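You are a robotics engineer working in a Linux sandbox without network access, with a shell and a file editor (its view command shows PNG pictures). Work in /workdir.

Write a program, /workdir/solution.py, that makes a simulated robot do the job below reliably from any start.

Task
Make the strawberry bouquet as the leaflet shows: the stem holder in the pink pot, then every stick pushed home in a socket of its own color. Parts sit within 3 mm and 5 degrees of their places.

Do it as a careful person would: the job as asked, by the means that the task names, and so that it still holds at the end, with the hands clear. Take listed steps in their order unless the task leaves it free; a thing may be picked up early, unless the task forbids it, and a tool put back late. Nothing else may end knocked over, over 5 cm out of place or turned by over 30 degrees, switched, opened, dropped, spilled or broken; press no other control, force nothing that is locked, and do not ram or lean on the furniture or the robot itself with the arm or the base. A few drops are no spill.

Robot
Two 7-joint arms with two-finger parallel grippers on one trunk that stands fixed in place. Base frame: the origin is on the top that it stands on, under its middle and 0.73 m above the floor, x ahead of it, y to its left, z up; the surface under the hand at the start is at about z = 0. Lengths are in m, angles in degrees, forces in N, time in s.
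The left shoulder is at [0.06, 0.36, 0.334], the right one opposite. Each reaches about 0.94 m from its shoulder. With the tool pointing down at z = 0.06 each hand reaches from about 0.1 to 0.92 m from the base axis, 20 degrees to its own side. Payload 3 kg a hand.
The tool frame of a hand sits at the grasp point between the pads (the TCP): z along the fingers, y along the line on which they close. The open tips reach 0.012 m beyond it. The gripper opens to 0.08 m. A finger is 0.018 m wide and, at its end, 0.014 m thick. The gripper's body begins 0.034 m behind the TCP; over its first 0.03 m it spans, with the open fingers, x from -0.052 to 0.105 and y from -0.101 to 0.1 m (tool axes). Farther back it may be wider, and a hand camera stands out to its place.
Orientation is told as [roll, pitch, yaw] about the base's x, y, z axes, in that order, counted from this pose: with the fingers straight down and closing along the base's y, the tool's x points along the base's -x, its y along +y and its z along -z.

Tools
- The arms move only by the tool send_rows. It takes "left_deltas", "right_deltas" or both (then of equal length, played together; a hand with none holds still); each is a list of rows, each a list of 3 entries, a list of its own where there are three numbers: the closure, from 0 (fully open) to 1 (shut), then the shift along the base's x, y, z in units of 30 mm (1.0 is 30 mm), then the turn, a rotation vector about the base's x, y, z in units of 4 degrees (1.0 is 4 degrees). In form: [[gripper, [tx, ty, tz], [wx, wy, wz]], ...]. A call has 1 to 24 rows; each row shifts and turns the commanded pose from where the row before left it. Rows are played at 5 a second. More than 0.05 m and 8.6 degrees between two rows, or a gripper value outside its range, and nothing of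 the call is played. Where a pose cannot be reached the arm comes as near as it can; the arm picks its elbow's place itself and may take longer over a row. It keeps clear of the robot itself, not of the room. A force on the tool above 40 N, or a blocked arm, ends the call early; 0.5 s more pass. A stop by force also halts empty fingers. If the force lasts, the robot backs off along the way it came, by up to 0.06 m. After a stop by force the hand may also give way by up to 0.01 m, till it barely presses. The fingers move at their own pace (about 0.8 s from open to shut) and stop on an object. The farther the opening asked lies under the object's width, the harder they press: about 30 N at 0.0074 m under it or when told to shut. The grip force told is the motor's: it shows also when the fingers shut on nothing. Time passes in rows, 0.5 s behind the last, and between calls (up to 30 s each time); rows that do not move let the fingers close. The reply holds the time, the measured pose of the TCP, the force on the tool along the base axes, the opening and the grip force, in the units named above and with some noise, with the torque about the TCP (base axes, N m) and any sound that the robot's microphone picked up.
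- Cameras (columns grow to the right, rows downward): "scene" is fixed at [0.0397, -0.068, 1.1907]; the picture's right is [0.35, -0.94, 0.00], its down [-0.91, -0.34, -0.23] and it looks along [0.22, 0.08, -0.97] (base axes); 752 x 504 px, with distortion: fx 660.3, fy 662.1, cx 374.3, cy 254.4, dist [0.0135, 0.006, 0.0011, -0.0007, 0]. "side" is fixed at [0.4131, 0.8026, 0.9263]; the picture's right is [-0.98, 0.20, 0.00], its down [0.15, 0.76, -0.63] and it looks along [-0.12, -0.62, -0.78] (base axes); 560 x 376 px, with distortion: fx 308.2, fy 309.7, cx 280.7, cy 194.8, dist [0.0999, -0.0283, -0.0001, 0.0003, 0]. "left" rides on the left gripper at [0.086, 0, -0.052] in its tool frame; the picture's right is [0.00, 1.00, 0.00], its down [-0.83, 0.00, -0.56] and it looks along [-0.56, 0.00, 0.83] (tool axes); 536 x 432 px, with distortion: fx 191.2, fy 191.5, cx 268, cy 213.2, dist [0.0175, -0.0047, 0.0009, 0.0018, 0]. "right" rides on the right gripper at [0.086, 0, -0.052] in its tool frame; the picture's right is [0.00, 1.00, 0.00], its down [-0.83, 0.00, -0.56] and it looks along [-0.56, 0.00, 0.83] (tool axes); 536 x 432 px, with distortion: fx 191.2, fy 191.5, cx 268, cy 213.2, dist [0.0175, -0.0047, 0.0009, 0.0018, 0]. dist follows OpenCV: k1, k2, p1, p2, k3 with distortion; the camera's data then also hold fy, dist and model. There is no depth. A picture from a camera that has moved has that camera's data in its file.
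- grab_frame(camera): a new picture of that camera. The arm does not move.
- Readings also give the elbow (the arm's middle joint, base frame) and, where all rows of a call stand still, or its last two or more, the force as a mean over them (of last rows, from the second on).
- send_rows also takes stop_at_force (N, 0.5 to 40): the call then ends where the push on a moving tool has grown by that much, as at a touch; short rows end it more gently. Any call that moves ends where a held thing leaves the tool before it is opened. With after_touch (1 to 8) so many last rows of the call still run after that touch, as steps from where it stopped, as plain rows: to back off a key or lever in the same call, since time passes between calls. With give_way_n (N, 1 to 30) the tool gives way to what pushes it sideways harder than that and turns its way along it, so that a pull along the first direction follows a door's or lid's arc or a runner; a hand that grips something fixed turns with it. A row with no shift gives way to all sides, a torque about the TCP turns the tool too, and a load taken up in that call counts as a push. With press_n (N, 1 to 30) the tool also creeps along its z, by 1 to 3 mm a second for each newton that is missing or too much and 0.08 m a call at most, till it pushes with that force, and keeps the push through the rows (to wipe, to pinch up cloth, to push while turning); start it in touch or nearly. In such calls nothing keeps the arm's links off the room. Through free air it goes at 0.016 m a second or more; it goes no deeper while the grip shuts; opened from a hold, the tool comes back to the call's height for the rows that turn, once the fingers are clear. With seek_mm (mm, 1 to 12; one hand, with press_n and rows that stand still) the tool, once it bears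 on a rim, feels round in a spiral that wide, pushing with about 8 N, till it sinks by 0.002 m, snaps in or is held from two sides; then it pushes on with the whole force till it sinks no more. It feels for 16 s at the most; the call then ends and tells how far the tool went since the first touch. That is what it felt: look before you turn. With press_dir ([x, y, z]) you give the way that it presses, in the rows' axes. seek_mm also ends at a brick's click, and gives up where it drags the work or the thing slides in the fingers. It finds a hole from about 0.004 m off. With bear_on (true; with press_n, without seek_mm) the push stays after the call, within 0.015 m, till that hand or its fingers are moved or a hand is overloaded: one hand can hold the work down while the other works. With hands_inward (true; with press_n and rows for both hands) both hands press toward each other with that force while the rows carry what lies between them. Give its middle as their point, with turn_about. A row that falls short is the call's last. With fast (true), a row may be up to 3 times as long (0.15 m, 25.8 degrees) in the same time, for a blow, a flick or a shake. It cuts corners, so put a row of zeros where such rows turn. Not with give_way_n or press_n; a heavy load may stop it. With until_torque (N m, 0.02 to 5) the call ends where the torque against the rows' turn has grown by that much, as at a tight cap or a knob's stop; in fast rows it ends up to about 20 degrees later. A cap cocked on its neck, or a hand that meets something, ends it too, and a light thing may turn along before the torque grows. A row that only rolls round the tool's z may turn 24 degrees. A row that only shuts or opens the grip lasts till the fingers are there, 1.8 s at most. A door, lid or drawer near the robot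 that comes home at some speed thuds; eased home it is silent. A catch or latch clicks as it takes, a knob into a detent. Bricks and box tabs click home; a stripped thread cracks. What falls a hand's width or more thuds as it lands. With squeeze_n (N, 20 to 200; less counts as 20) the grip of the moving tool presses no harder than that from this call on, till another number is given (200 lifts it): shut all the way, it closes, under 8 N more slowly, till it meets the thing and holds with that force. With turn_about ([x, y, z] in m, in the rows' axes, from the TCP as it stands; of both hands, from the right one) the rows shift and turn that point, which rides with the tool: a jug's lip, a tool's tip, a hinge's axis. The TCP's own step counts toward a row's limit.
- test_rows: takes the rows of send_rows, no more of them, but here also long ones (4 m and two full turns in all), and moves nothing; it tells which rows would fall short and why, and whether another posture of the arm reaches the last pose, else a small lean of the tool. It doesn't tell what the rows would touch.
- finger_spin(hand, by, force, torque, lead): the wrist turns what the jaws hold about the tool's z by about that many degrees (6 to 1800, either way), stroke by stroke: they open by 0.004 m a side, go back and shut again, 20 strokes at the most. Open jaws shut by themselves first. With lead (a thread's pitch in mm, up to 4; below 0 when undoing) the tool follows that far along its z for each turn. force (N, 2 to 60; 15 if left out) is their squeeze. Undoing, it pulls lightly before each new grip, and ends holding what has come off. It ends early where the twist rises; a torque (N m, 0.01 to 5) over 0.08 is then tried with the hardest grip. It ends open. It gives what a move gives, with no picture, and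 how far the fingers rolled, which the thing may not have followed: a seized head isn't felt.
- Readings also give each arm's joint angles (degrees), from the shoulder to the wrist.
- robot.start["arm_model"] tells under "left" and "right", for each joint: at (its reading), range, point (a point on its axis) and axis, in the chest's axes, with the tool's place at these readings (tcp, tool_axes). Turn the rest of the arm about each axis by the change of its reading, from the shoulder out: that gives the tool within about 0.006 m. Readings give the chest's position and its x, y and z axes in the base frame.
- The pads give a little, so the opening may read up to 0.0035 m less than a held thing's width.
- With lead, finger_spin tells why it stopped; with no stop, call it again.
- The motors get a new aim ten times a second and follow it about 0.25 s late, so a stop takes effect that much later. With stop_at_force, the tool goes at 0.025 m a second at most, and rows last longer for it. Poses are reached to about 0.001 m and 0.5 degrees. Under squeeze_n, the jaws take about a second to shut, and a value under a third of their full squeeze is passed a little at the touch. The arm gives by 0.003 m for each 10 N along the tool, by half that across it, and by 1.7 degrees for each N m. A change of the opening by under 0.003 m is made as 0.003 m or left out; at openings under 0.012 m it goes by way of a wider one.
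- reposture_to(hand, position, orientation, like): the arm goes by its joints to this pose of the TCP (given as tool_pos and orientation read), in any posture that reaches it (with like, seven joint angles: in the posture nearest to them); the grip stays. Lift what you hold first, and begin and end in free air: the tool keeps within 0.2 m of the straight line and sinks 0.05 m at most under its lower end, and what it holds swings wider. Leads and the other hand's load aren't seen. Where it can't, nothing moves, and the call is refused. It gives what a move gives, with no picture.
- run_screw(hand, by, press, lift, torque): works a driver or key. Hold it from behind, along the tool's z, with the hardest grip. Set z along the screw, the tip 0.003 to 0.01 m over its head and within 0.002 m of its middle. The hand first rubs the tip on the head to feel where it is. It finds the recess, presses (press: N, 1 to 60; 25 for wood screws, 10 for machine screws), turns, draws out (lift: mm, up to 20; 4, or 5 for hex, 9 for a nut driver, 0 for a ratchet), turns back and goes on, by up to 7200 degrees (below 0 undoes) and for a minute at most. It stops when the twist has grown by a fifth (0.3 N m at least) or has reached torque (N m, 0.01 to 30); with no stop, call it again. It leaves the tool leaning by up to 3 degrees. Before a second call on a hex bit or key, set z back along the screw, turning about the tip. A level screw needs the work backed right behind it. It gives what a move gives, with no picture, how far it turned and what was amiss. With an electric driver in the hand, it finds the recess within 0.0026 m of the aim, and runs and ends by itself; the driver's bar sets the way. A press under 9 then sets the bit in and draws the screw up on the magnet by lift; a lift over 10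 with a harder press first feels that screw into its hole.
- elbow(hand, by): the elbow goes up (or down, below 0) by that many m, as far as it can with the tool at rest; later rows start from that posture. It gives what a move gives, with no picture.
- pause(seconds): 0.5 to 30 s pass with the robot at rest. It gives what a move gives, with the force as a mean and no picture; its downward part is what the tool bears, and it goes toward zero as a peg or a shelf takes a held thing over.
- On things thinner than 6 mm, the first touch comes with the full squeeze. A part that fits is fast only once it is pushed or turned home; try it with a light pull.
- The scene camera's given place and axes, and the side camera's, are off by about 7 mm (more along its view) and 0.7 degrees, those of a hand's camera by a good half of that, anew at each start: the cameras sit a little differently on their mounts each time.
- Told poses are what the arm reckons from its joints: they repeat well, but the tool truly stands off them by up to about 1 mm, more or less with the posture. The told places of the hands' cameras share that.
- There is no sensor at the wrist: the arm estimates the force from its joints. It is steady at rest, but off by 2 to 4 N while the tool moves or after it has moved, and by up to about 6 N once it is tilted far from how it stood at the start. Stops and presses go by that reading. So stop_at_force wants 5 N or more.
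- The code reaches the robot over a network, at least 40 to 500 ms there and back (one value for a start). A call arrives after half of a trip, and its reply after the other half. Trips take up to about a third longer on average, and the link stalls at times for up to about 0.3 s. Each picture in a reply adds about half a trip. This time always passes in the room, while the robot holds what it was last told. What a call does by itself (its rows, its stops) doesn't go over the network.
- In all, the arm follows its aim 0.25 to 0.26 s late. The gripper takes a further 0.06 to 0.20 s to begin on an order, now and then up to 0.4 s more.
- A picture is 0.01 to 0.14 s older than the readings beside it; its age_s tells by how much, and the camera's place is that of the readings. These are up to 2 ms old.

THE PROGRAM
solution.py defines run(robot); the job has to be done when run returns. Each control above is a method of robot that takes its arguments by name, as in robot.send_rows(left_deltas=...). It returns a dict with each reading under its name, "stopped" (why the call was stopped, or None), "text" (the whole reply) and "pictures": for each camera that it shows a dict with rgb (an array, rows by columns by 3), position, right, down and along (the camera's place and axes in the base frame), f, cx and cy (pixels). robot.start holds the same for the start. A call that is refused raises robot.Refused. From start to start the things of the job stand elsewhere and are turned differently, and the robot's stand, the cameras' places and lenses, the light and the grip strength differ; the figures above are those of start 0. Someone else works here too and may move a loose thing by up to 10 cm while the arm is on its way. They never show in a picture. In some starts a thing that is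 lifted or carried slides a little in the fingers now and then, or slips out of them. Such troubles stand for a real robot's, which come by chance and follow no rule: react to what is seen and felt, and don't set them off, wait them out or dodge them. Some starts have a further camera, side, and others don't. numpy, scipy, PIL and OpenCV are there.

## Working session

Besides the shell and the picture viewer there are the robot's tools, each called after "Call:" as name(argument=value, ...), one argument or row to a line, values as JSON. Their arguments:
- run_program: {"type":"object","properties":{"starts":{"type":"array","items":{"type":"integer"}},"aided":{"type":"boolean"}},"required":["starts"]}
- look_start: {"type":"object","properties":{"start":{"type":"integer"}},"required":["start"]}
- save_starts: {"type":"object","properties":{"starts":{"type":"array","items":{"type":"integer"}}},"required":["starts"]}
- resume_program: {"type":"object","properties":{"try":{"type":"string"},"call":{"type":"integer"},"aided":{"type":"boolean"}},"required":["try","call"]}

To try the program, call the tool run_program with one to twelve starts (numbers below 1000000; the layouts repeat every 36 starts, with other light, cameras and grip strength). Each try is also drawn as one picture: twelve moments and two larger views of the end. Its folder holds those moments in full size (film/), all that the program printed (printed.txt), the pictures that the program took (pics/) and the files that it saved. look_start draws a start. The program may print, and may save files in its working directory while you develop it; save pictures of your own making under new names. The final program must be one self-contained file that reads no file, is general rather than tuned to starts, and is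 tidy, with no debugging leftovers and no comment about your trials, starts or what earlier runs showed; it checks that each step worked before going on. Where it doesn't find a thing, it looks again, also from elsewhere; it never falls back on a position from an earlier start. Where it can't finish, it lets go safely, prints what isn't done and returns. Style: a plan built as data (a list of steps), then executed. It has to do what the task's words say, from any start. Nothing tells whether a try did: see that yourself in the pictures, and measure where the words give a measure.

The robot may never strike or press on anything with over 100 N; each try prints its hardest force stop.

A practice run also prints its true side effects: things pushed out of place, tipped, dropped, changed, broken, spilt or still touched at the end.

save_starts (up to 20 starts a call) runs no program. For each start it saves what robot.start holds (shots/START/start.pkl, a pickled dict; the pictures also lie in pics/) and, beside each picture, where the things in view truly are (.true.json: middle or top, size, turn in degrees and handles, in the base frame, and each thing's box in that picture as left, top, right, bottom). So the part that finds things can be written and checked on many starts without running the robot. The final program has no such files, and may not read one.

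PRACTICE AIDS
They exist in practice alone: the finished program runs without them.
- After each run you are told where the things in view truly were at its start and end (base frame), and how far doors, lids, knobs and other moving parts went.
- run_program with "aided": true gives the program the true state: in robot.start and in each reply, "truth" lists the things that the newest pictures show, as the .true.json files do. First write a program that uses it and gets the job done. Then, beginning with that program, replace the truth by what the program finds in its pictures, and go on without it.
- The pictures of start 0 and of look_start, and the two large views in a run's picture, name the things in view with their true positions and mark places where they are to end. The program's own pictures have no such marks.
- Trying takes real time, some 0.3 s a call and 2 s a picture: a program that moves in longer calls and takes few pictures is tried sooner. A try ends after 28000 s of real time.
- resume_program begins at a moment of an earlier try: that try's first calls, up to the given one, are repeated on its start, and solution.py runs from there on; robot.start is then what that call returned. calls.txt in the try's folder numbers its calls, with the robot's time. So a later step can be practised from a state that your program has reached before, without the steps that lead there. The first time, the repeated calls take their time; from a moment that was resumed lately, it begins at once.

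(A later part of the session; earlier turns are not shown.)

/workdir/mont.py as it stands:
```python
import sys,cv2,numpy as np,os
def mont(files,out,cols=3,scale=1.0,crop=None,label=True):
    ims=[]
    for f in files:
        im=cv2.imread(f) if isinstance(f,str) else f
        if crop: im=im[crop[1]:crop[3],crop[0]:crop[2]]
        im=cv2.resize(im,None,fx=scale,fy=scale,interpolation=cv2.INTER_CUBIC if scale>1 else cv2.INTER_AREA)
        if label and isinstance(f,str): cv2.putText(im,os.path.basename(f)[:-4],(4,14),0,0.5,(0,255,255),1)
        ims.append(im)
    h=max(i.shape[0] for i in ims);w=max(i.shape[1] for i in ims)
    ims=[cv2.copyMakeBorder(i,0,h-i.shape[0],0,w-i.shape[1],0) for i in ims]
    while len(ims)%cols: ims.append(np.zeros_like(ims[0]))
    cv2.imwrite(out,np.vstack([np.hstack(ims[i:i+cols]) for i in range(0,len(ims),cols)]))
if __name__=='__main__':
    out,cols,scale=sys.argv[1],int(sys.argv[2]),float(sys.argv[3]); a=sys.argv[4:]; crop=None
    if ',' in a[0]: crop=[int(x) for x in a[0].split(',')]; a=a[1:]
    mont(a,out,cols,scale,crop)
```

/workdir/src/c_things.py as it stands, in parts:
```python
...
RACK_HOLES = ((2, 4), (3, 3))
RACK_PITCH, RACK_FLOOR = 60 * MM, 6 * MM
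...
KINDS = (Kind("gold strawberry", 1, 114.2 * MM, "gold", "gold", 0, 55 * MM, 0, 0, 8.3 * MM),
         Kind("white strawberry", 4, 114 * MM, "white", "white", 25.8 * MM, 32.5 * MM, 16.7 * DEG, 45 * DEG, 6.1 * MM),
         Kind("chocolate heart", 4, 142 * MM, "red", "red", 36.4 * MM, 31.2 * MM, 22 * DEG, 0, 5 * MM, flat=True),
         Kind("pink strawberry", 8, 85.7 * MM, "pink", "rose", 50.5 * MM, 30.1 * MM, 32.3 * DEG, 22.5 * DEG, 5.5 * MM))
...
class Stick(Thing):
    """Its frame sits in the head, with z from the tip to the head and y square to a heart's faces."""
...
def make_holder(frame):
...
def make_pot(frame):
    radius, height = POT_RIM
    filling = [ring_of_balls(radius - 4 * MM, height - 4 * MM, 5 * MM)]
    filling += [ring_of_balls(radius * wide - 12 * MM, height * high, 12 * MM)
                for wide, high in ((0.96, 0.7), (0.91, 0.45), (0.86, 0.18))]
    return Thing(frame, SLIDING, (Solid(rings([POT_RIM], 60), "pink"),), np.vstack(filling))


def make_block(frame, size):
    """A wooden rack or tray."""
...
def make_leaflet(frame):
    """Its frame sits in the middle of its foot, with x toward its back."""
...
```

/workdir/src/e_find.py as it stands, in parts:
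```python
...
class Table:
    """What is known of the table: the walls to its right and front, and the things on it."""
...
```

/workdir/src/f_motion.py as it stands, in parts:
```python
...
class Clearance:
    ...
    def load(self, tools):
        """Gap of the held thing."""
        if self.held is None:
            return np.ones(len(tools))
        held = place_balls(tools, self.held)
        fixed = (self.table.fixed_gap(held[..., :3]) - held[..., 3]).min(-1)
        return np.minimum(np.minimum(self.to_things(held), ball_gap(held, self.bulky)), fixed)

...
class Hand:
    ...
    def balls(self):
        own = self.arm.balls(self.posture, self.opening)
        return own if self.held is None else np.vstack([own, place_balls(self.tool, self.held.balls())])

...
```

Call:
run_program(
  starts=[13,14,15,16,17,18,19,20,21,22,23,24],
  aided=true,
)

```text
start 13: the program ran to its end; ended at 45 s after 36 calls; force stops 0; side effects: none; picture: runs/011_start13/film.png
truly, at the start (base frame, m): pink pot middle [0.331, -0.04, 0.038], turned -90.0 degrees; stem holder middle [0.449, 0.11, 0.028], turned -90.0 degrees; gold strawberry skewer middle [0.334, -0.297, 0.077], turned 119.0 degrees; white strawberry skewer middle [0.208, -0.195, 0.022], turned 32.0 degrees; white strawberry skewer middle [0.275, -0.295, 0.077], turned 16.0 degrees; white strawberry skewer middle [0.275, -0.355, 0.077], turned -63.0 degrees; white strawberry skewer middle [0.309, -0.188, 0.026], turned 173.0 degrees; pink strawberry skewer middle [0.27, 0.329, 0.063], turned -114.0 degrees; pink strawberry skewer middle [0.27, 0.269, 0.063], turned -98.0 degrees; pink strawberry skewer middle [0.27, 0.21, 0.063], turned 148.0 degrees; pink strawberry skewer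 middle [0.22, 0.11, 0.023], turned -105.0 degrees; pink strawberry skewer middle [0.465, 0.386, 0.023], turned 92.0 degrees; pink strawberry skewer middle [0.351, 0.267, 0.064], turned 40.0 degrees; pink strawberry skewer middle [0.331, 0.209, 0.063], turned -84.0 degrees; pink strawberry skewer middle [0.354, 0.084, 0.021], turned 145.0 degrees; chocolate heart pick middle [0.333, -0.354, 0.084], turned 90.0 degrees
truly, at the end (base frame, m): pink pot middle [0.331, -0.04, 0.038], turned -90.0 degrees; stem holder middle [0.449, 0.11, 0.028], turned -90.0 degrees; gold strawberry skewer middle [0.334, -0.297, 0.077], turned 119.0 degrees; white strawberry skewer middle [0.208, -0.195, 0.022], turned 32.0 degrees; white strawberry skewer middle [0.275, -0.295, 0.077], turned 16.0 degrees; white strawberry skewer middle [0.275, -0.355, 0.077], turned -63.0 degrees; white strawberry skewer middle [0.309, -0.188, 0.026], turned 173.0 degrees; pink strawberry skewer middle [0.27, 0.329, 0.063], turned -114.0 degrees; pink strawberry skewer middle [0.27, 0.269, 0.063], turned -98.0 degrees; pink strawberry skewer middle [0.27, 0.21, 0.063], turned 148.0 degrees; pink strawberry skewer middle [0.22, 0.11, 0.023], turned -105.0 degrees; pink strawberry skewer middle [0.465, 0.386, 0.023], turned 92.0 degrees; pink strawberry skewer middle [0.351, 0.267, 0.064], turned 40.0 degrees; pink strawberry skewer middle [0.331, 0.209, 0.063], turned -84.0 degrees; pink strawberry skewer middle [0.354, 0.084, 0.021], turned 145.0 degrees; chocolate heart pick middle [0.333, -0.354, 0.084], turned 90.0 degrees
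14

start 14: the program ran to its end; ended at 41 s after 36 calls; force stops 0; side effects: none; picture: runs/011_start14/film.png
truly, at the start (base frame, m): pink pot middle [0.259, -0.035, 0.038], turned 23.0 degrees; stem holder middle [0.455, 0.077, 0.028], turned -87.0 degrees; gold strawberry skewer middle [0.323, -0.328, 0.077], turned 124.0 degrees; white strawberry skewer middle [0.26, -0.271, 0.077], turned 179.0 degrees; white strawberry skewer middle [0.264, -0.33, 0.077], turned 22.0 degrees; white strawberry skewer middle [0.315, -0.184, 0.022], turned 110.0 degrees; white strawberry skewer middle [0.32, -0.266, 0.077], turned 127.0 degrees; pink strawberry skewer middle [0.419, 0.608, 0.012], turned -2.0 degrees; pink strawberry skewer middle [0.272, 0.271, 0.063], turned -98.0 degrees; pink strawberry skewer middle [0.378, 0.37, 0.02], turned -160.0 degrees; pink strawberry skewer middle [0.358, 0.089, 0.018], turned 62.0 degrees; pink strawberry skewer middle [0.33, 0.331, 0.063], turned 131.0 degrees; pink strawberry skewer middle [0.417, 0.23, 0.022], turned -168.0 degrees; pink strawberry skewer middle [0.33, 0.211, 0.063], turned -84.0 degrees; pink strawberry skewer middle [0.42, 0.102, 0.022], turned -75.0 degrees; chocolate heart pick middle [0.238, -0.162, 0.006], turned 79.0 degrees
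truly, at the end (base frame, m): pink pot middle [0.259, -0.035, 0.038], turned 23.0 degrees; stem holder middle [0.455, 0.077, 0.028], turned -87.0 degrees; gold strawberry skewer middle [0.323, -0.328, 0.077], turned 124.0 degrees; white strawberry skewer middle [0.26, -0.271, 0.077], turned 179.0 degrees; white strawberry skewer middle [0.264, -0.33, 0.077], turned 22.0 degrees; white strawberry skewer middle [0.315, -0.184, 0.022], turned 110.0 degrees; white strawberry skewer middle [0.32, -0.266, 0.077], turned 127.0 degrees; pink strawberry skewer middle [0.419, 0.608, 0.012], turned -2.0 degrees; pink strawberry skewer middle [0.272, 0.271, 0.063], turned -98.0 degrees; pink strawberry skewer middle [0.378, 0.37, 0.02], turned -160.0 degrees; pink strawberry skewer middle [0.358, 0.089, 0.018], turned 62.0 degrees; pink strawberry skewer middle [0.33, 0.331, 0.063], turned 131.0 degrees; pink strawberry skewer middle [0.417, 0.23, 0.022], turned -168.0 degrees; pink strawberry skewer middle [0.33, 0.211, 0.063], turned -84.0 degrees; pink strawberry skewer middle [0.42, 0.102, 0.022], turned -75.0 degrees; chocolate heart pick middle [0.238, -0.162, 0.006], turned 79.0 degrees
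14

start 15: the program ran to its end; ended at 40 s after 36 calls; force stops 0; side effects: none; picture: runs/011_start15/film.png
truly, at the start (base frame, m): pink pot middle [0.331, -0.04, 0.038], turned -90.0 degrees; stem holder middle [0.455, 0.108, 0.028], turned -90.0 degrees; gold strawberry skewer middle [0.199, -0.254, 0.02], turned 165.0 degrees; white strawberry skewer middle [0.234, -0.16, 0.022], turned 136.0 degrees; white strawberry skewer middle [0.275, -0.298, 0.077], turned 20.0 degrees; white strawberry skewer middle [0.28, -0.358, 0.077], turned -59.0 degrees; white strawberry skewer middle [0.486, 0.005, 0.025], turned 29.0 degrees; pink strawberry skewer middle [0.266, 0.341, 0.063], turned -109.0 degrees; pink strawberry skewer middle [0.274, 0.283, 0.063], turned -92.0 degrees; pink strawberry skewer middle [0.229, 0.031, 0.023], turned 5.0 degrees; pink strawberry skewer middle [0.283, 0.161, 0.063], turned 0.0 degrees; pink strawberry skewer middle [0.326, 0.348, 0.063], turned 136.0 degrees; pink strawberry skewer middle [0.485, 0.59, 0.02], turned -3.0 degrees; pink strawberry skewer middle [0.337, 0.229, 0.063], turned -79.0 degrees; pink strawberry skewer middle [0.332, 0.08, 0.023], turned -106.0 degrees; chocolate heart pick middle [0.338, -0.353, 0.084], turned 94.0 degrees
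truly, at the end (base frame, m): pink pot middle [0.331, -0.04, 0.038], turned -90.0 degrees; stem holder middle [0.455, 0.108, 0.028], turned -90.0 degrees; gold strawberry skewer middle [0.199, -0.254, 0.02], turned 165.0 degrees; white strawberry skewer middle [0.234, -0.16, 0.022], turned 136.0 degrees; white strawberry skewer middle [0.275, -0.298, 0.077], turned 20.0 degrees; white strawberry skewer middle [0.28, -0.358, 0.077], turned -59.0 degrees; white strawberry skewer middle [0.486, 0.005, 0.025], turned 29.0 degrees; pink strawberry skewer middle [0.266, 0.341, 0.063], turned -109.0 degrees; pink strawberry skewer middle [0.274, 0.283, 0.063], turned -92.0 degrees; pink strawberry skewer middle [0.229, 0.031, 0.023], turned 5.0 degrees; pink strawberry skewer middle [0.283, 0.161, 0.063], turned 0.0 degrees; pink strawberry skewer middle [0.326, 0.348, 0.063], turned 136.0 degrees; pink strawberry skewer middle [0.485, 0.59, 0.02], turned -3.0 degrees; pink strawberry skewer middle [0.337, 0.229, 0.063], turned -79.0 degrees; pink strawberry skewer middle [0.332, 0.08, 0.023], turned -106.0 degrees; chocolate heart pick middle [0.338, -0.353, 0.084], turned 94.0 degrees
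14

start 16: the program ran to its end; ended at 45 s after 36 calls; force stops 0; side effects: none; picture: runs/011_start16/film.png
truly, at the start (base frame, m): pink pot middle [0.259, -0.027, 0.038], turned 175.0 degrees; stem holder middle [0.449, 0.11, 0.028], turned -90.0 degrees; gold strawberry skewer middle [0.326, -0.291, 0.077], turned 122.0 degrees; white strawberry skewer middle [0.266, -0.233, 0.077], turned 176.0 degrees; white strawberry skewer middle [0.268, -0.292, 0.077], turned 19.0 degrees; white strawberry skewer middle [0.268, -0.352, 0.077], turned -59.0 degrees; white strawberry skewer middle [0.21, -0.23, 0.026], turned -124.0 degrees; pink strawberry skewer middle [0.27, 0.33, 0.063], turned -114.0 degrees; pink strawberry skewer middle [0.272, 0.271, 0.063], turned -98.0 degrees; pink strawberry skewer middle [0.322, 0.083, 0.023], turned -95.0 degrees; pink strawberry skewer middle [0.291, 0.113, 0.051], turned -37.0 degrees; pink strawberry skewer middle [0.33, 0.331, 0.063], turned 131.0 degrees; pink strawberry skewer middle [0.33, 0.269, 0.063], turned -129.0 degrees; pink strawberry skewer middle [0.33, 0.211, 0.063], turned -84.0 degrees; pink strawberry skewer middle [0.33, 0.15, 0.063], turned -115.0 degrees; chocolate heart pick middle [0.328, -0.35, 0.084], turned 93.0 degrees
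truly, at the end (base frame, m): pink pot middle [0.259, -0.027, 0.038], turned 175.0 degrees; stem holder middle [0.449, 0.11, 0.028], turned -90.0 degrees; gold strawberry skewer middle [0.326, -0.291, 0.077], turned 122.0 degrees; white strawberry skewer middle [0.266, -0.233, 0.077], turned 176.0 degrees; white strawberry skewer middle [0.268, -0.292, 0.077], turned 19.0 degrees; white strawberry skewer middle [0.268, -0.352, 0.077], turned -59.0 degrees; white strawberry skewer middle [0.21, -0.23, 0.026], turned -124.0 degrees; pink strawberry skewer middle [0.27, 0.33, 0.063], turned -114.0 degrees; pink strawberry skewer middle [0.272, 0.271, 0.063], turned -98.0 degrees; pink strawberry skewer middle [0.322, 0.083, 0.023], turned -95.0 degrees; pink strawberry skewer middle [0.291, 0.113, 0.051], turned -37.0 degrees; pink strawberry skewer middle [0.33, 0.331, 0.063], turned 131.0 degrees; pink strawberry skewer middle [0.33, 0.269, 0.063], turned -129.0 degrees; pink strawberry skewer middle [0.33, 0.211, 0.063], turned -84.0 degrees; pink strawberry skewer middle [0.33, 0.15, 0.063], turned -115.0 degrees; chocolate heart pick middle [0.328, -0.35, 0.084], turned 93.0 degrees
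14

start 17: the program ran to its end; ended at 43 s after 36 calls; force stops 0; side effects: none; picture: runs/011_start17/film.png
truly, at the start (base frame, m): pink pot middle [0.266, -0.022, 0.038], turned 136.0 degrees; stem holder middle [0.44, 0.102, 0.028], turned -83.0 degrees; gold strawberry skewer middle [0.325, -0.292, 0.077], turned 120.0 degrees; white strawberry skewer middle [0.346, -0.143, 0.022], turned -52.0 degrees; white strawberry skewer middle [0.407, -0.156, 0.027], turned -49.0 degrees; white strawberry skewer middle [0.268, -0.351, 0.077], turned -61.0 degrees; white strawberry skewer middle [0.329, -0.233, 0.077], turned 123.0 degrees; pink strawberry skewer middle [0.27, 0.33, 0.063], turned -114.0 degrees; pink strawberry skewer middle [0.272, 0.271, 0.063], turned -98.0 degrees; pink strawberry skewer middle [0.272, 0.209, 0.063], turned 148.0 degrees; pink strawberry skewer middle [0.271, 0.149, 0.063], turned -6.0 degrees; pink strawberry skewer middle [0.33, 0.331, 0.063], turned 131.0 degrees; pink strawberry skewer middle [0.33, 0.269, 0.063], turned -129.0 degrees; pink strawberry skewer middle [0.33, 0.211, 0.063], turned -84.0 degrees; pink strawberry skewer middle [0.33, 0.15, 0.063], turned -115.0 degrees; chocolate heart pick middle [0.326, -0.35, 0.084], turned 92.0 degrees
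truly, at the end (base frame, m): pink pot middle [0.266, -0.022, 0.038], turned 136.0 degrees; stem holder middle [0.44, 0.102, 0.028], turned -83.0 degrees; gold strawberry skewer middle [0.325, -0.292, 0.077], turned 120.0 degrees; white strawberry skewer middle [0.346, -0.143, 0.022], turned -52.0 degrees; white strawberry skewer middle [0.407, -0.156, 0.027], turned -49.0 degrees; white strawberry skewer middle [0.268, -0.351, 0.077], turned -61.0 degrees; white strawberry skewer middle [0.329, -0.233, 0.077], turned 123.0 degrees; pink strawberry skewer middle [0.27, 0.33, 0.063], turned -114.0 degrees; pink strawberry skewer middle [0.272, 0.271, 0.063], turned -98.0 degrees; pink strawberry skewer middle [0.272, 0.209, 0.063], turned 148.0 degrees; pink strawberry skewer middle [0.271, 0.149, 0.063], turned -6.0 degrees; pink strawberry skewer middle [0.33, 0.331, 0.063], turned 131.0 degrees; pink strawberry skewer middle [0.33, 0.269, 0.063], turned -129.0 degrees; pink strawberry skewer middle [0.33, 0.211, 0.063], turned -84.0 degrees; pink strawberry skewer middle [0.33, 0.15, 0.063], turned -115.0 degrees; chocolate heart pick middle [0.326, -0.35, 0.084], turned 92.0 degrees
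14

start 18: the program ran to its end; ended at 45 s after 36 calls; force stops 0; side effects: none; picture: runs/011_start18/film.png
truly, at the start (base frame, m): pink pot middle [0.292, -0.028, 0.038], turned 84.0 degrees; stem holder middle [0.447, 0.082, 0.028], turned -87.0 degrees; gold strawberry skewer middle [0.27, -0.291, 0.058], turned -30.0 degrees; white strawberry skewer middle [0.14, -0.064, 0.022], turned -137.0 degrees; white strawberry skewer middle [0.364, -0.144, 0.022], turned -58.0 degrees; white strawberry skewer middle [0.272, -0.351, 0.077], turned -60.0 degrees; white strawberry skewer middle [0.33, -0.229, 0.077], turned 124.0 degrees; pink strawberry skewer middle [0.27, 0.33, 0.063], turned -114.0 degrees; pink strawberry skewer middle [0.272, 0.271, 0.063], turned -98.0 degrees; pink strawberry skewer middle [0.322, 0.334, 0.051], turned 162.0 degrees; pink strawberry skewer middle [0.244, 0.081, 0.023], turned -104.0 degrees; pink strawberry skewer middle [0.563, 0.513, 0.02], turned -46.0 degrees; pink strawberry skewer middle [0.333, 0.272, 0.063], turned -129.0 degrees; pink strawberry skewer middle [0.33, 0.211, 0.063], turned -84.0 degrees; pink strawberry skewer middle [0.447, 0.414, 0.012], turned 10.0 degrees; chocolate heart pick middle [0.331, -0.348, 0.084], turned 92.0 degrees
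truly, at the end (base frame, m): pink pot middle [0.292, -0.028, 0.038], turned 84.0 degrees; stem holder middle [0.447, 0.082, 0.028], turned -87.0 degrees; gold strawberry skewer middle [0.27, -0.291, 0.058], turned -30.0 degrees; white strawberry skewer middle [0.14, -0.064, 0.022], turned -137.0 degrees; white strawberry skewer middle [0.364, -0.144, 0.022], turned -58.0 degrees; white strawberry skewer middle [0.272, -0.351, 0.077], turned -60.0 degrees; white strawberry skewer middle [0.33, -0.229, 0.077], turned 124.0 degrees; pink strawberry skewer middle [0.27, 0.33, 0.063], turned -114.0 degrees; pink strawberry skewer middle [0.272, 0.271, 0.063], turned -98.0 degrees; pink strawberry skewer middle [0.322, 0.334, 0.051], turned 162.0 degrees; pink strawberry skewer middle [0.244, 0.081, 0.023], turned -104.0 degrees; pink strawberry skewer middle [0.563, 0.513, 0.02], turned -46.0 degrees; pink strawberry skewer middle [0.333, 0.272, 0.063], turned -129.0 degrees; pink strawberry skewer middle [0.33, 0.211, 0.063], turned -84.0 degrees; pink strawberry skewer middle [0.447, 0.414, 0.012], turned 10.0 degrees; chocolate heart pick middle [0.331, -0.348, 0.084], turned 92.0 degrees
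14

start 19: the program ran to its end; ended at 49 s after 39 calls; force stops 0; side effects: none; picture: runs/011_start19/film.png
truly, at the start (base frame, m): pink pot middle [0.233, -0.001, 0.038], turned -172.0 degrees; stem holder middle [0.398, 0.152, 0.028], turned -89.0 degrees; gold strawberry skewer middle [0.279, -0.24, 0.077], turned 121.0 degrees; white strawberry skewer middle [0.172, -0.153, 0.022], turned 159.0 degrees; white strawberry skewer middle [0.22, -0.241, 0.077], turned 18.0 degrees; white strawberry skewer middle [0.222, -0.301, 0.077], turned -60.0 degrees; white strawberry skewer middle [0.453, 0.019, 0.021], turned 9.0 degrees; pink strawberry skewer middle [0.23, 0.381, 0.063], turned -118.0 degrees; pink strawberry skewer middle [0.227, 0.322, 0.063], turned -96.0 degrees; pink strawberry skewer middle [0.22, 0.251, 0.052], turned 124.0 degrees; pink strawberry skewer middle [0.196, 0.14, 0.023], turned -117.0 degrees; pink strawberry skewer middle [0.29, 0.378, 0.063], turned 127.0 degrees; pink strawberry skewer middle [0.286, 0.317, 0.063], turned -133.0 degrees; pink strawberry skewer middle [0.282, 0.259, 0.063], turned -88.0 degrees; pink strawberry skewer middle [0.545, 0.285, 0.02], turned 107.0 degrees; chocolate heart pick middle [0.281, -0.298, 0.084], turned 92.0 degrees
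truly, at the end (base frame, m): pink pot middle [0.233, -0.001, 0.038], turned -172.0 degrees; stem holder middle [0.398, 0.152, 0.028], turned -89.0 degrees; gold strawberry skewer middle [0.279, -0.24, 0.077], turned 121.0 degrees; white strawberry skewer middle [0.172, -0.153, 0.022], turned 159.0 degrees; white strawberry skewer middle [0.22, -0.241, 0.077], turned 18.0 degrees; white strawberry skewer middle [0.222, -0.301, 0.077], turned -60.0 degrees; white strawberry skewer middle [0.453, 0.019, 0.021], turned 9.0 degrees; pink strawberry skewer middle [0.23, 0.381, 0.063], turned -118.0 degrees; pink strawberry skewer middle [0.227, 0.322, 0.063], turned -96.0 degrees; pink strawberry skewer middle [0.22, 0.251, 0.052], turned 124.0 degrees; pink strawberry skewer middle [0.196, 0.14, 0.023], turned -117.0 degrees; pink strawberry skewer middle [0.29, 0.378, 0.063], turned 127.0 degrees; pink strawberry skewer middle [0.286, 0.317, 0.063], turned -133.0 degrees; pink strawberry skewer middle [0.282, 0.259, 0.063], turned -88.0 degrees; pink strawberry skewer middle [0.545, 0.285, 0.02], turned 107.0 degrees; chocolate heart pick middle [0.281, -0.298, 0.084], turned 92.0 degrees
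14

start 20: the program ran to its end; ended at 43 s after 36 calls; force stops 0; side effects: none; picture: runs/011_start20/film.png
truly, at the start (base frame, m): pink pot middle [0.337, -0.038, 0.038], turned -94.0 degrees; stem holder middle [0.449, 0.11, 0.028], turned -90.0 degrees; gold strawberry skewer middle [0.329, -0.291, 0.077], turned 121.0 degrees; white strawberry skewer middle [0.27, -0.23, 0.077], turned 175.0 degrees; white strawberry skewer middle [0.27, -0.29, 0.077], turned 18.0 degrees; white strawberry skewer middle [0.3, -0.149, 0.022], turned -75.0 degrees; white strawberry skewer middle [0.33, -0.229, 0.077], turned 124.0 degrees; pink strawberry skewer middle [0.27, 0.33, 0.063], turned -114.0 degrees; pink strawberry skewer middle [0.272, 0.271, 0.063], turned -98.0 degrees; pink strawberry skewer middle [0.287, 0.08, 0.023], turned -110.0 degrees; pink strawberry skewer middle [0.202, 0.147, 0.026], turned -27.0 degrees; pink strawberry skewer middle [0.33, 0.331, 0.063], turned 131.0 degrees; pink strawberry skewer middle [0.374, 0.278, 0.023], turned 171.0 degrees; pink strawberry skewer middle [0.33, 0.211, 0.063], turned -84.0 degrees; pink strawberry skewer middle [0.368, 0.157, 0.027], turned 103.0 degrees; chocolate heart pick middle [0.222, -0.175, 0.006], turned 89.0 degrees
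truly, at the end (base frame, m): pink pot middle [0.337, -0.038, 0.038], turned -94.0 degrees; stem holder middle [0.449, 0.11, 0.028], turned -90.0 degrees; gold strawberry skewer middle [0.329, -0.291, 0.077], turned 121.0 degrees; white strawberry skewer middle [0.27, -0.23, 0.077], turned 175.0 degrees; white strawberry skewer middle [0.27, -0.29, 0.077], turned 18.0 degrees; white strawberry skewer middle [0.3, -0.149, 0.022], turned -75.0 degrees; white strawberry skewer middle [0.33, -0.229, 0.077], turned 124.0 degrees; pink strawberry skewer middle [0.27, 0.33, 0.063], turned -114.0 degrees; pink strawberry skewer middle [0.272, 0.271, 0.063], turned -98.0 degrees; pink strawberry skewer middle [0.287, 0.08, 0.023], turned -110.0 degrees; pink strawberry skewer middle [0.202, 0.147, 0.026], turned -27.0 degrees; pink strawberry skewer middle [0.33, 0.331, 0.063], turned 131.0 degrees; pink strawberry skewer middle [0.374, 0.278, 0.023], turned 171.0 degrees; pink strawberry skewer middle [0.33, 0.211, 0.063], turned -84.0 degrees; pink strawberry skewer middle [0.368, 0.157, 0.027], turned 103.0 degrees; chocolate heart pick middle [0.222, -0.175, 0.006], turned 89.0 degrees
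14

start 21: the program ran to its end; ended at 57 s after 36 calls; force stops 0; side effects: none; picture: runs/011_start21/film.png
truly, at the start (base frame, m): pink pot middle [0.256, -0.04, 0.038], turned 114.0 degrees; stem holder middle [0.422, 0.064, 0.028], turned -87.0 degrees; gold strawberry skewer middle [0.329, -0.29, 0.077], turned 121.0 degrees; white strawberry skewer middle [0.27, -0.23, 0.077], turned 175.0 degrees; white strawberry skewer middle [0.27, -0.291, 0.077], turned 18.0 degrees; white strawberry skewer middle [0.272, -0.351, 0.077], turned -60.0 degrees; white strawberry skewer middle [0.253, -0.168, 0.022], turned -30.0 degrees; pink strawberry skewer middle [0.25, 0.351, 0.063], turned -111.0 degrees; pink strawberry skewer middle [0.255, 0.293, 0.063], turned -95.0 degrees; pink strawberry skewer middle [0.258, 0.231, 0.063], turned 150.0 degrees; pink strawberry skewer middle [0.26, 0.171, 0.063], turned -3.0 degrees; pink strawberry skewer middle [0.31, 0.356, 0.063], turned 134.0 degrees; pink strawberry skewer middle [0.313, 0.294, 0.063], turned -126.0 degrees; pink strawberry skewer middle [0.315, 0.236, 0.063], turned -81.0 degrees; pink strawberry skewer middle [0.274, 0.081, 0.023], turned -74.0 degrees; chocolate heart pick middle [0.331, -0.348, 0.084], turned 92.0 degrees
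truly, at the end (base frame, m): pink pot middle [0.256, -0.04, 0.038], turned 114.0 degrees; stem holder middle [0.422, 0.064, 0.028], turned -87.0 degrees; gold strawberry skewer middle [0.329, -0.29, 0.077], turned 121.0 degrees; white strawberry skewer middle [0.27, -0.23, 0.077], turned 175.0 degrees; white strawberry skewer middle [0.27, -0.291, 0.077], turned 18.0 degrees; white strawberry skewer middle [0.272, -0.351, 0.077], turned -60.0 degrees; white strawberry skewer middle [0.253, -0.168, 0.022], turned -30.0 degrees; pink strawberry skewer middle [0.25, 0.351, 0.063], turned -111.0 degrees; pink strawberry skewer middle [0.255, 0.293, 0.063], turned -95.0 degrees; pink strawberry skewer middle [0.258, 0.231, 0.063], turned 150.0 degrees; pink strawberry skewer middle [0.26, 0.171, 0.063], turned -3.0 degrees; pink strawberry skewer middle [0.31, 0.356, 0.063], turned 134.0 degrees; pink strawberry skewer middle [0.313, 0.294, 0.063], turned -126.0 degrees; pink strawberry skewer middle [0.315, 0.236, 0.063], turned -81.0 degrees; pink strawberry skewer middle [0.274, 0.081, 0.023], turned -74.0 degrees; chocolate heart pick middle [0.331, -0.348, 0.084], turned 92.0 degrees
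14

start 22: the program ran to its end; ended at 54 s after 36 calls; force stops 0; side effects: none; picture: runs/011_start22/film.png
truly, at the start (base frame, m): pink pot middle [0.316, -0.097, 0.038], turned -90.0 degrees; stem holder middle [0.449, 0.06, 0.028], turned -90.0 degrees; gold strawberry skewer middle [0.21, -0.382, 0.02], turned 5.0 degrees; white strawberry skewer middle [0.31, -0.226, 0.022], turned 128.0 degrees; white strawberry skewer middle [0.27, -0.341, 0.077], turned 18.0 degrees; white strawberry skewer middle [0.272, -0.401, 0.077], turned -60.0 degrees; white strawberry skewer middle [0.33, -0.279, 0.077], turned 124.0 degrees; pink strawberry skewer middle [0.27, 0.28, 0.063], turned -114.0 degrees; pink strawberry skewer middle [0.272, 0.221, 0.063], turned -98.0 degrees; pink strawberry skewer middle [0.516, 0.252, 0.023], turned -63.0 degrees; pink strawberry skewer middle [0.339, 0.007, 0.022], turned 5.0 degrees; pink strawberry skewer middle [0.37, 0.324, 0.023], turned 43.0 degrees; pink strawberry skewer middle [0.408, 0.183, 0.023], turned -18.0 degrees; pink strawberry skewer middle [0.33, 0.161, 0.063], turned -84.0 degrees; pink strawberry skewer middle [0.317, 0.016, 0.012], turned -87.0 degrees; chocolate heart pick middle [0.221, -0.229, 0.006], turned 108.0 degrees
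truly, at the end (base frame, m): pink pot middle [0.316, -0.097, 0.038], turned -90.0 degrees; stem holder middle [0.449, 0.06, 0.028], turned -90.0 degrees; gold strawberry skewer middle [0.21, -0.382, 0.02], turned 5.0 degrees; white strawberry skewer middle [0.31, -0.226, 0.022], turned 128.0 degrees; white strawberry skewer middle [0.27, -0.341, 0.077], turned 18.0 degrees; white strawberry skewer middle [0.272, -0.401, 0.077], turned -60.0 degrees; white strawberry skewer middle [0.33, -0.279, 0.077], turned 124.0 degrees; pink strawberry skewer middle [0.27, 0.28, 0.063], turned -114.0 degrees; pink strawberry skewer middle [0.272, 0.221, 0.063], turned -98.0 degrees; pink strawberry skewer middle [0.516, 0.252, 0.023], turned -63.0 degrees; pink strawberry skewer middle [0.339, 0.007, 0.022], turned 5.0 degrees; pink strawberry skewer middle [0.37, 0.324, 0.023], turned 43.0 degrees; pink strawberry skewer middle [0.408, 0.183, 0.023], turned -18.0 degrees; pink strawberry skewer middle [0.33, 0.161, 0.063], turned -84.0 degrees; pink strawberry skewer middle [0.317, 0.016, 0.012], turned -87.0 degrees; chocolate heart pick middle [0.221, -0.229, 0.006], turned 108.0 degrees
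14

start 23: the program ran to its end; ended at 55 s after 36 calls; force stops 0; side effects: none; picture: runs/011_start23/film.png
truly, at the start (base frame, m): pink pot middle [0.311, -0.148, 0.038], turned -179.0 degrees; stem holder middle [0.44, 0.002, 0.028], turned -91.0 degrees; gold strawberry skewer middle [0.329, -0.39, 0.077], turned 121.0 degrees; white strawberry skewer middle [0.27, -0.33, 0.077], turned 175.0 degrees; white strawberry skewer middle [0.27, -0.391, 0.077], turned 18.0 degrees; white strawberry skewer middle [0.272, -0.451, 0.077], turned -60.0 degrees; white strawberry skewer middle [0.32, -0.264, 0.022], turned -51.0 degrees; pink strawberry skewer middle [0.211, 0.411, 0.023], turned 90.0 degrees; pink strawberry skewer middle [0.272, 0.171, 0.063], turned -98.0 degrees; pink strawberry skewer middle [0.27, 0.112, 0.063], turned 142.0 degrees; pink strawberry skewer middle [0.246, 0.056, 0.053], turned 120.0 degrees; pink strawberry skewer middle [0.446, 0.255, 0.02], turned 27.0 degrees; pink strawberry skewer middle [0.398, 0.107, 0.023], turned -8.0 degrees; pink strawberry skewer middle [0.252, -0.029, 0.026], turned 30.0 degrees; pink strawberry skewer middle [0.318, 0.041, 0.053], turned 148.0 degrees; chocolate heart pick middle [0.202, -0.277, 0.006], turned -168.0 degrees
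truly, at the end (base frame, m): pink pot middle [0.311, -0.148, 0.038], turned -179.0 degrees; stem holder middle [0.44, 0.002, 0.028], turned -91.0 degrees; gold strawberry skewer middle [0.329, -0.39, 0.077], turned 121.0 degrees; white strawberry skewer middle [0.27, -0.33, 0.077], turned 175.0 degrees; white strawberry skewer middle [0.27, -0.391, 0.077], turned 18.0 degrees; white strawberry skewer middle [0.272, -0.451, 0.077], turned -60.0 degrees; white strawberry skewer middle [0.32, -0.264, 0.022], turned -51.0 degrees; pink strawberry skewer middle [0.211, 0.411, 0.023], turned 90.0 degrees; pink strawberry skewer middle [0.272, 0.171, 0.063], turned -98.0 degrees; pink strawberry skewer middle [0.27, 0.112, 0.063], turned 142.0 degrees; pink strawberry skewer middle [0.246, 0.056, 0.053], turned 120.0 degrees; pink strawberry skewer middle [0.446, 0.255, 0.02], turned 27.0 degrees; pink strawberry skewer middle [0.398, 0.107, 0.023], turned -8.0 degrees; pink strawberry skewer middle [0.252, -0.029, 0.026], turned 30.0 degrees; pink strawberry skewer middle [0.318, 0.041, 0.053], turned 148.0 degrees; chocolate heart pick middle [0.202, -0.277, 0.006], turned -168.0 degrees
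14

start 24: the program ran to its end; ended at 40 s after 36 calls; force stops 0; side effects: none; picture: runs/011_start24/film.png
truly, at the start (base frame, m): pink pot middle [0.256, -0.011, 0.038], turned 68.0 degrees; stem holder middle [0.44, 0.122, 0.028], turned -90.0 degrees; gold strawberry skewer middle [0.329, -0.291, 0.077], turned 121.0 degrees; white strawberry skewer middle [0.251, -0.19, 0.023], turned 131.0 degrees; white strawberry skewer middle [0.27, -0.291, 0.077], turned 18.0 degrees; white strawberry skewer middle [0.272, -0.351, 0.077], turned -60.0 degrees; white strawberry skewer middle [0.36, -0.143, 0.022], turned -69.0 degrees; pink strawberry skewer middle [0.305, 0.374, 0.023], turned 108.0 degrees; pink strawberry skewer middle [0.272, 0.271, 0.063], turned -98.0 degrees; pink strawberry skewer middle [0.338, 0.282, 0.052], turned -89.0 degrees; pink strawberry skewer middle [0.27, 0.149, 0.063], turned -6.0 degrees; pink strawberry skewer middle [0.332, 0.331, 0.063], turned 132.0 degrees; pink strawberry skewer middle [0.333, 0.269, 0.063], turned -128.0 degrees; pink strawberry skewer middle [0.33, 0.211, 0.063], turned -84.0 degrees; pink strawberry skewer middle [0.33, 0.15, 0.063], turned -115.0 degrees; chocolate heart pick middle [0.331, -0.348, 0.084], turned 92.0 degrees
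truly, at the end (base frame, m): pink pot middle [0.256, -0.011, 0.038], turned 68.0 degrees; stem holder middle [0.44, 0.122, 0.028], turned -90.0 degrees; gold strawberry skewer middle [0.329, -0.291, 0.077], turned 121.0 degrees; white strawberry skewer middle [0.251, -0.19, 0.023], turned 131.0 degrees; white strawberry skewer middle [0.27, -0.291, 0.077], turned 18.0 degrees; white strawberry skewer middle [0.272, -0.351, 0.077], turned -60.0 degrees; white strawberry skewer middle [0.36, -0.143, 0.022], turned -69.0 degrees; pink strawberry skewer middle [0.305, 0.374, 0.023], turned 108.0 degrees; pink strawberry skewer middle [0.272, 0.271, 0.063], turned -98.0 degrees; pink strawberry skewer middle [0.338, 0.282, 0.052], turned -89.0 degrees; pink strawberry skewer middle [0.27, 0.149, 0.063], turned -6.0 degrees; pink strawberry skewer middle [0.332, 0.331, 0.063], turned 132.0 degrees; pink strawberry skewer middle [0.333, 0.269, 0.063], turned -128.0 degrees; pink strawberry skewer middle [0.33, 0.211, 0.063], turned -84.0 degrees; pink strawberry skewer middle [0.33, 0.15, 0.063], turned -115.0 degrees; chocolate heart pick middle [0.331, -0.348, 0.084], turned 92.0 degrees
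14
```

```bash
cd /workdir && for k in 13 14 15 16 17 18 19 20 21 22 23 24; do mv runs/011_start$k/survey.pkl data/$k.pkl; done; df -h /workdir | tail -1; du -sh runs; cat > dev/all_find.sh <<'EOF'
export OMP_NUM_THREADS=1; cd /workdir; K=(${@:-$(ls data | grep -E '^[0-9]+.pkl' | sed 's/.pkl//' | sort -n)}); n=$(( (${#K[@]}+1)/2 )); python3 dev/t_find.py ${K[@]:0:n} > /tmp/a.txt & python3 dev/t_find.py ${K[@]:n} > /tmp/b.txt; wait; cat /tmp/a.txt /tmp/b.txt
EOF
bash dev/all_find.sh 2 12 13 14 15 16 17 18 19 20 21 22 23 24
```

```text
/dev/vda        252G  2.3G   79G   3% /
321M	runs
8s 2 17 stand 0.67/0.00 loose 0.20/0.22 med [-0.1  0.8  0.4  0.1 -0.4] sd [ 3.7 13.   3.2  5.4 11.8] pink [0.2 0.6] stem [0.4 0.7] yaw 0.3 BAD pink  [0.389, 0.083, 0.012] [ 14. -50.  13.] tilt 102/81
7s 12 17 stand 0.75/0.00 loose 0.14/0.17 med [-0.1  1.   0.5  0.4  0.5] sd [0.9 2.6 3.5 4.4 1.6] pink [0.5 0.5] stem [0.2 0.3] yaw -0.1 BAD pink  [0.398, 0.159, 0.043] [  3.  11. -13.] tilt 120/137
8s 13 17 stand 0.77/0.27 loose 0.32/0.16 med [-0.3 -0.1  0.5  0.2  0.2] sd [0.4 1.  0.4 0.4 0.4] pink [-0.  -0.5] stem [ 0.8 -0. ] yaw -0.1
7s 14 17 stand 0.78/0.00 loose 0.48/0.19 med [-0.9 -0.1  0.8  0.1  0. ] sd [0.4 0.7 0.4 0.4 0.7] pink [-0.5 -0.5] stem [-0.3 -0.7] yaw -0.1
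8s 15 17 stand 0.72/0.00 loose 0.42/0.21 med [0.9 0.5 0.7 0.1 0.2] sd [0.4 0.6 0.6 0.5 0.9] pink [0.9 0.2] stem [ 1.2 -0.3] yaw -0.4
7s 16 17 stand 0.77/0.00 loose 0.53/0.13 med [-0.7  1.   0.8  0.3  0.5] sd [0.4 0.6 0.3 0.5 0.4] pink [0.  0.8] stem [0.2 1. ] yaw 0.0
6s 17 17 stand 0.77/0.00 loose 0.56/0.16 med [ 0.1 -0.7  0.6  0.4  0.5] sd [0.4 0.7 0.4 0.5 0.3] pink [ 0.5 -1.5] stem [ 1.  -0.8] yaw -0.0
9s 18 17 stand 0.77/0.00 loose 0.48/0.15 med [-2.   0.2  0.7  0.2  0.5] sd [0.5 0.6 0.4 0.5 1.1] pink [-1.7 -0.6] stem [-1.6  0.4] yaw 0.4
7s 19 17 stand 0.78/0.00 loose 0.42/0.21 med [ 0.6 -1.1  0.6  0.4  0.5] sd [0.5 0.7 0.4 0.4 0.8] pink [ 1.5 -1.6] stem [ 0.6 -0.4] yaw 0.1
8s 20 17 stand 0.79/0.00 loose 0.51/0.14 med [ 0.5 -1.7  0.7  0.1  0.5] sd [0.7 0.6 0.5 0.4 1. ] pink [ 1.5 -1.8] stem [ 1.5 -1.5] yaw 0.3
7s 21 17 stand 0.75/0.00 loose 0.46/0.16 med [-1.5 -0.4  0.9  0.3  0.8] sd [0.6 0.5 0.4 0.4 0.4] pink [-1.2 -0.9] stem [-0.6 -1.3] yaw -0.3
9s 22 17 stand 0.76/0.00 loose 0.36/0.15 med [-0.3 -1.9  0.5  0.1  0.4] sd [0.5 0.7 0.4 0.5 1. ] pink [ 0.4 -2.1] stem [ 0.2 -1.6] yaw 0.1
8s 23 17 stand 0.71/0.24 loose 0.41/0.22 med [ 0.9 -1.4  0.8 -0.   0.1] sd [0.7 0.8 0.4 0.4 1.2] pink [ 1.1 -1.7] stem [ 1.1 -1.5] yaw 0.0 BAD choco [0.202, -0.277, 0.006] [ 1. -3.  1.] tilt 90/90
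7s 24 17 stand 0.76/0.00 loose 0.40/0.16 med [-1.3 -0.3  0.7  0.   0.4] sd [0.5 0.6 0.3 0.7 0.8] pink [-0.6 -0.7] stem [-1.   0.2] yaw 0.2
```

```bash
cd /workdir && cat >> dev/env.py <<'EOF'
def load_table(k):
    d=pickle.load(open(f'/workdir/data/T{k}.pkl','rb')); T=Table(*d['walls'])
    T.pot=make_pot(d['pot']);T.holder=make_holder(d['holder']);T.leaflet=make_leaflet(d['leaflet'])
    T.racks=[make_block(f,np.array(h)*RACK_PITCH) for f,h in zip(d['racks'],RACK_HOLES)]
    T.sticks=[Stick(KINDS[i],f,r) for i,f,r in d['sticks']]
    return T
def top_map(T,extra=(),s=520,label=''):
    im=np.full((int(.68*s),int(1.25*s),3),(150,180,150),'u1')
    def px(p): return int((.68-p[1])*s),int((.72-p[0])*s)
    col={'gold':(0,200,230),'white':(255,255,255),'red':(0,0,200),'pink':(200,150,255)}
    B=[(b,(60,100,150)) for t in T.racks+T.next_door[:1] for b in t.balls()]+[(b,(120,120,120)) for t in(T.leaflet,T.next_door[1]) for b in t.balls()]+[(b,(170,130,220)) for b in T.pot.balls()]+[(b,(30,120,30)) for b in T.holder.balls()]+[(b,col[t.kind.colour]) for t in T.sticks for b in t.balls()]+[(b,(90,40,40)) for b in extra]
    for b,c in sorted(B,key=lambda x:x[0][2]+x[0][3]): cv2.circle(im,px(b),max(1,int(b[3]*s)),c,-1)
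    cv2.putText(im,label,(4,20),0,.7,(0,0,0),2)
    return im
EOF
cat > /tmp/m.py <<'EOF'
exec(open('/workdir/dev/env.py').read())
mont([top_map(load_table(k),s=400,label=str(k))[30:] if 0 else top_map(load_table(k),s=400,label=str(k)) for k in range(24)],'/workdir/v/a.png',4)
EOF
python3 /tmp/m.py
```

```text
(no output)
```

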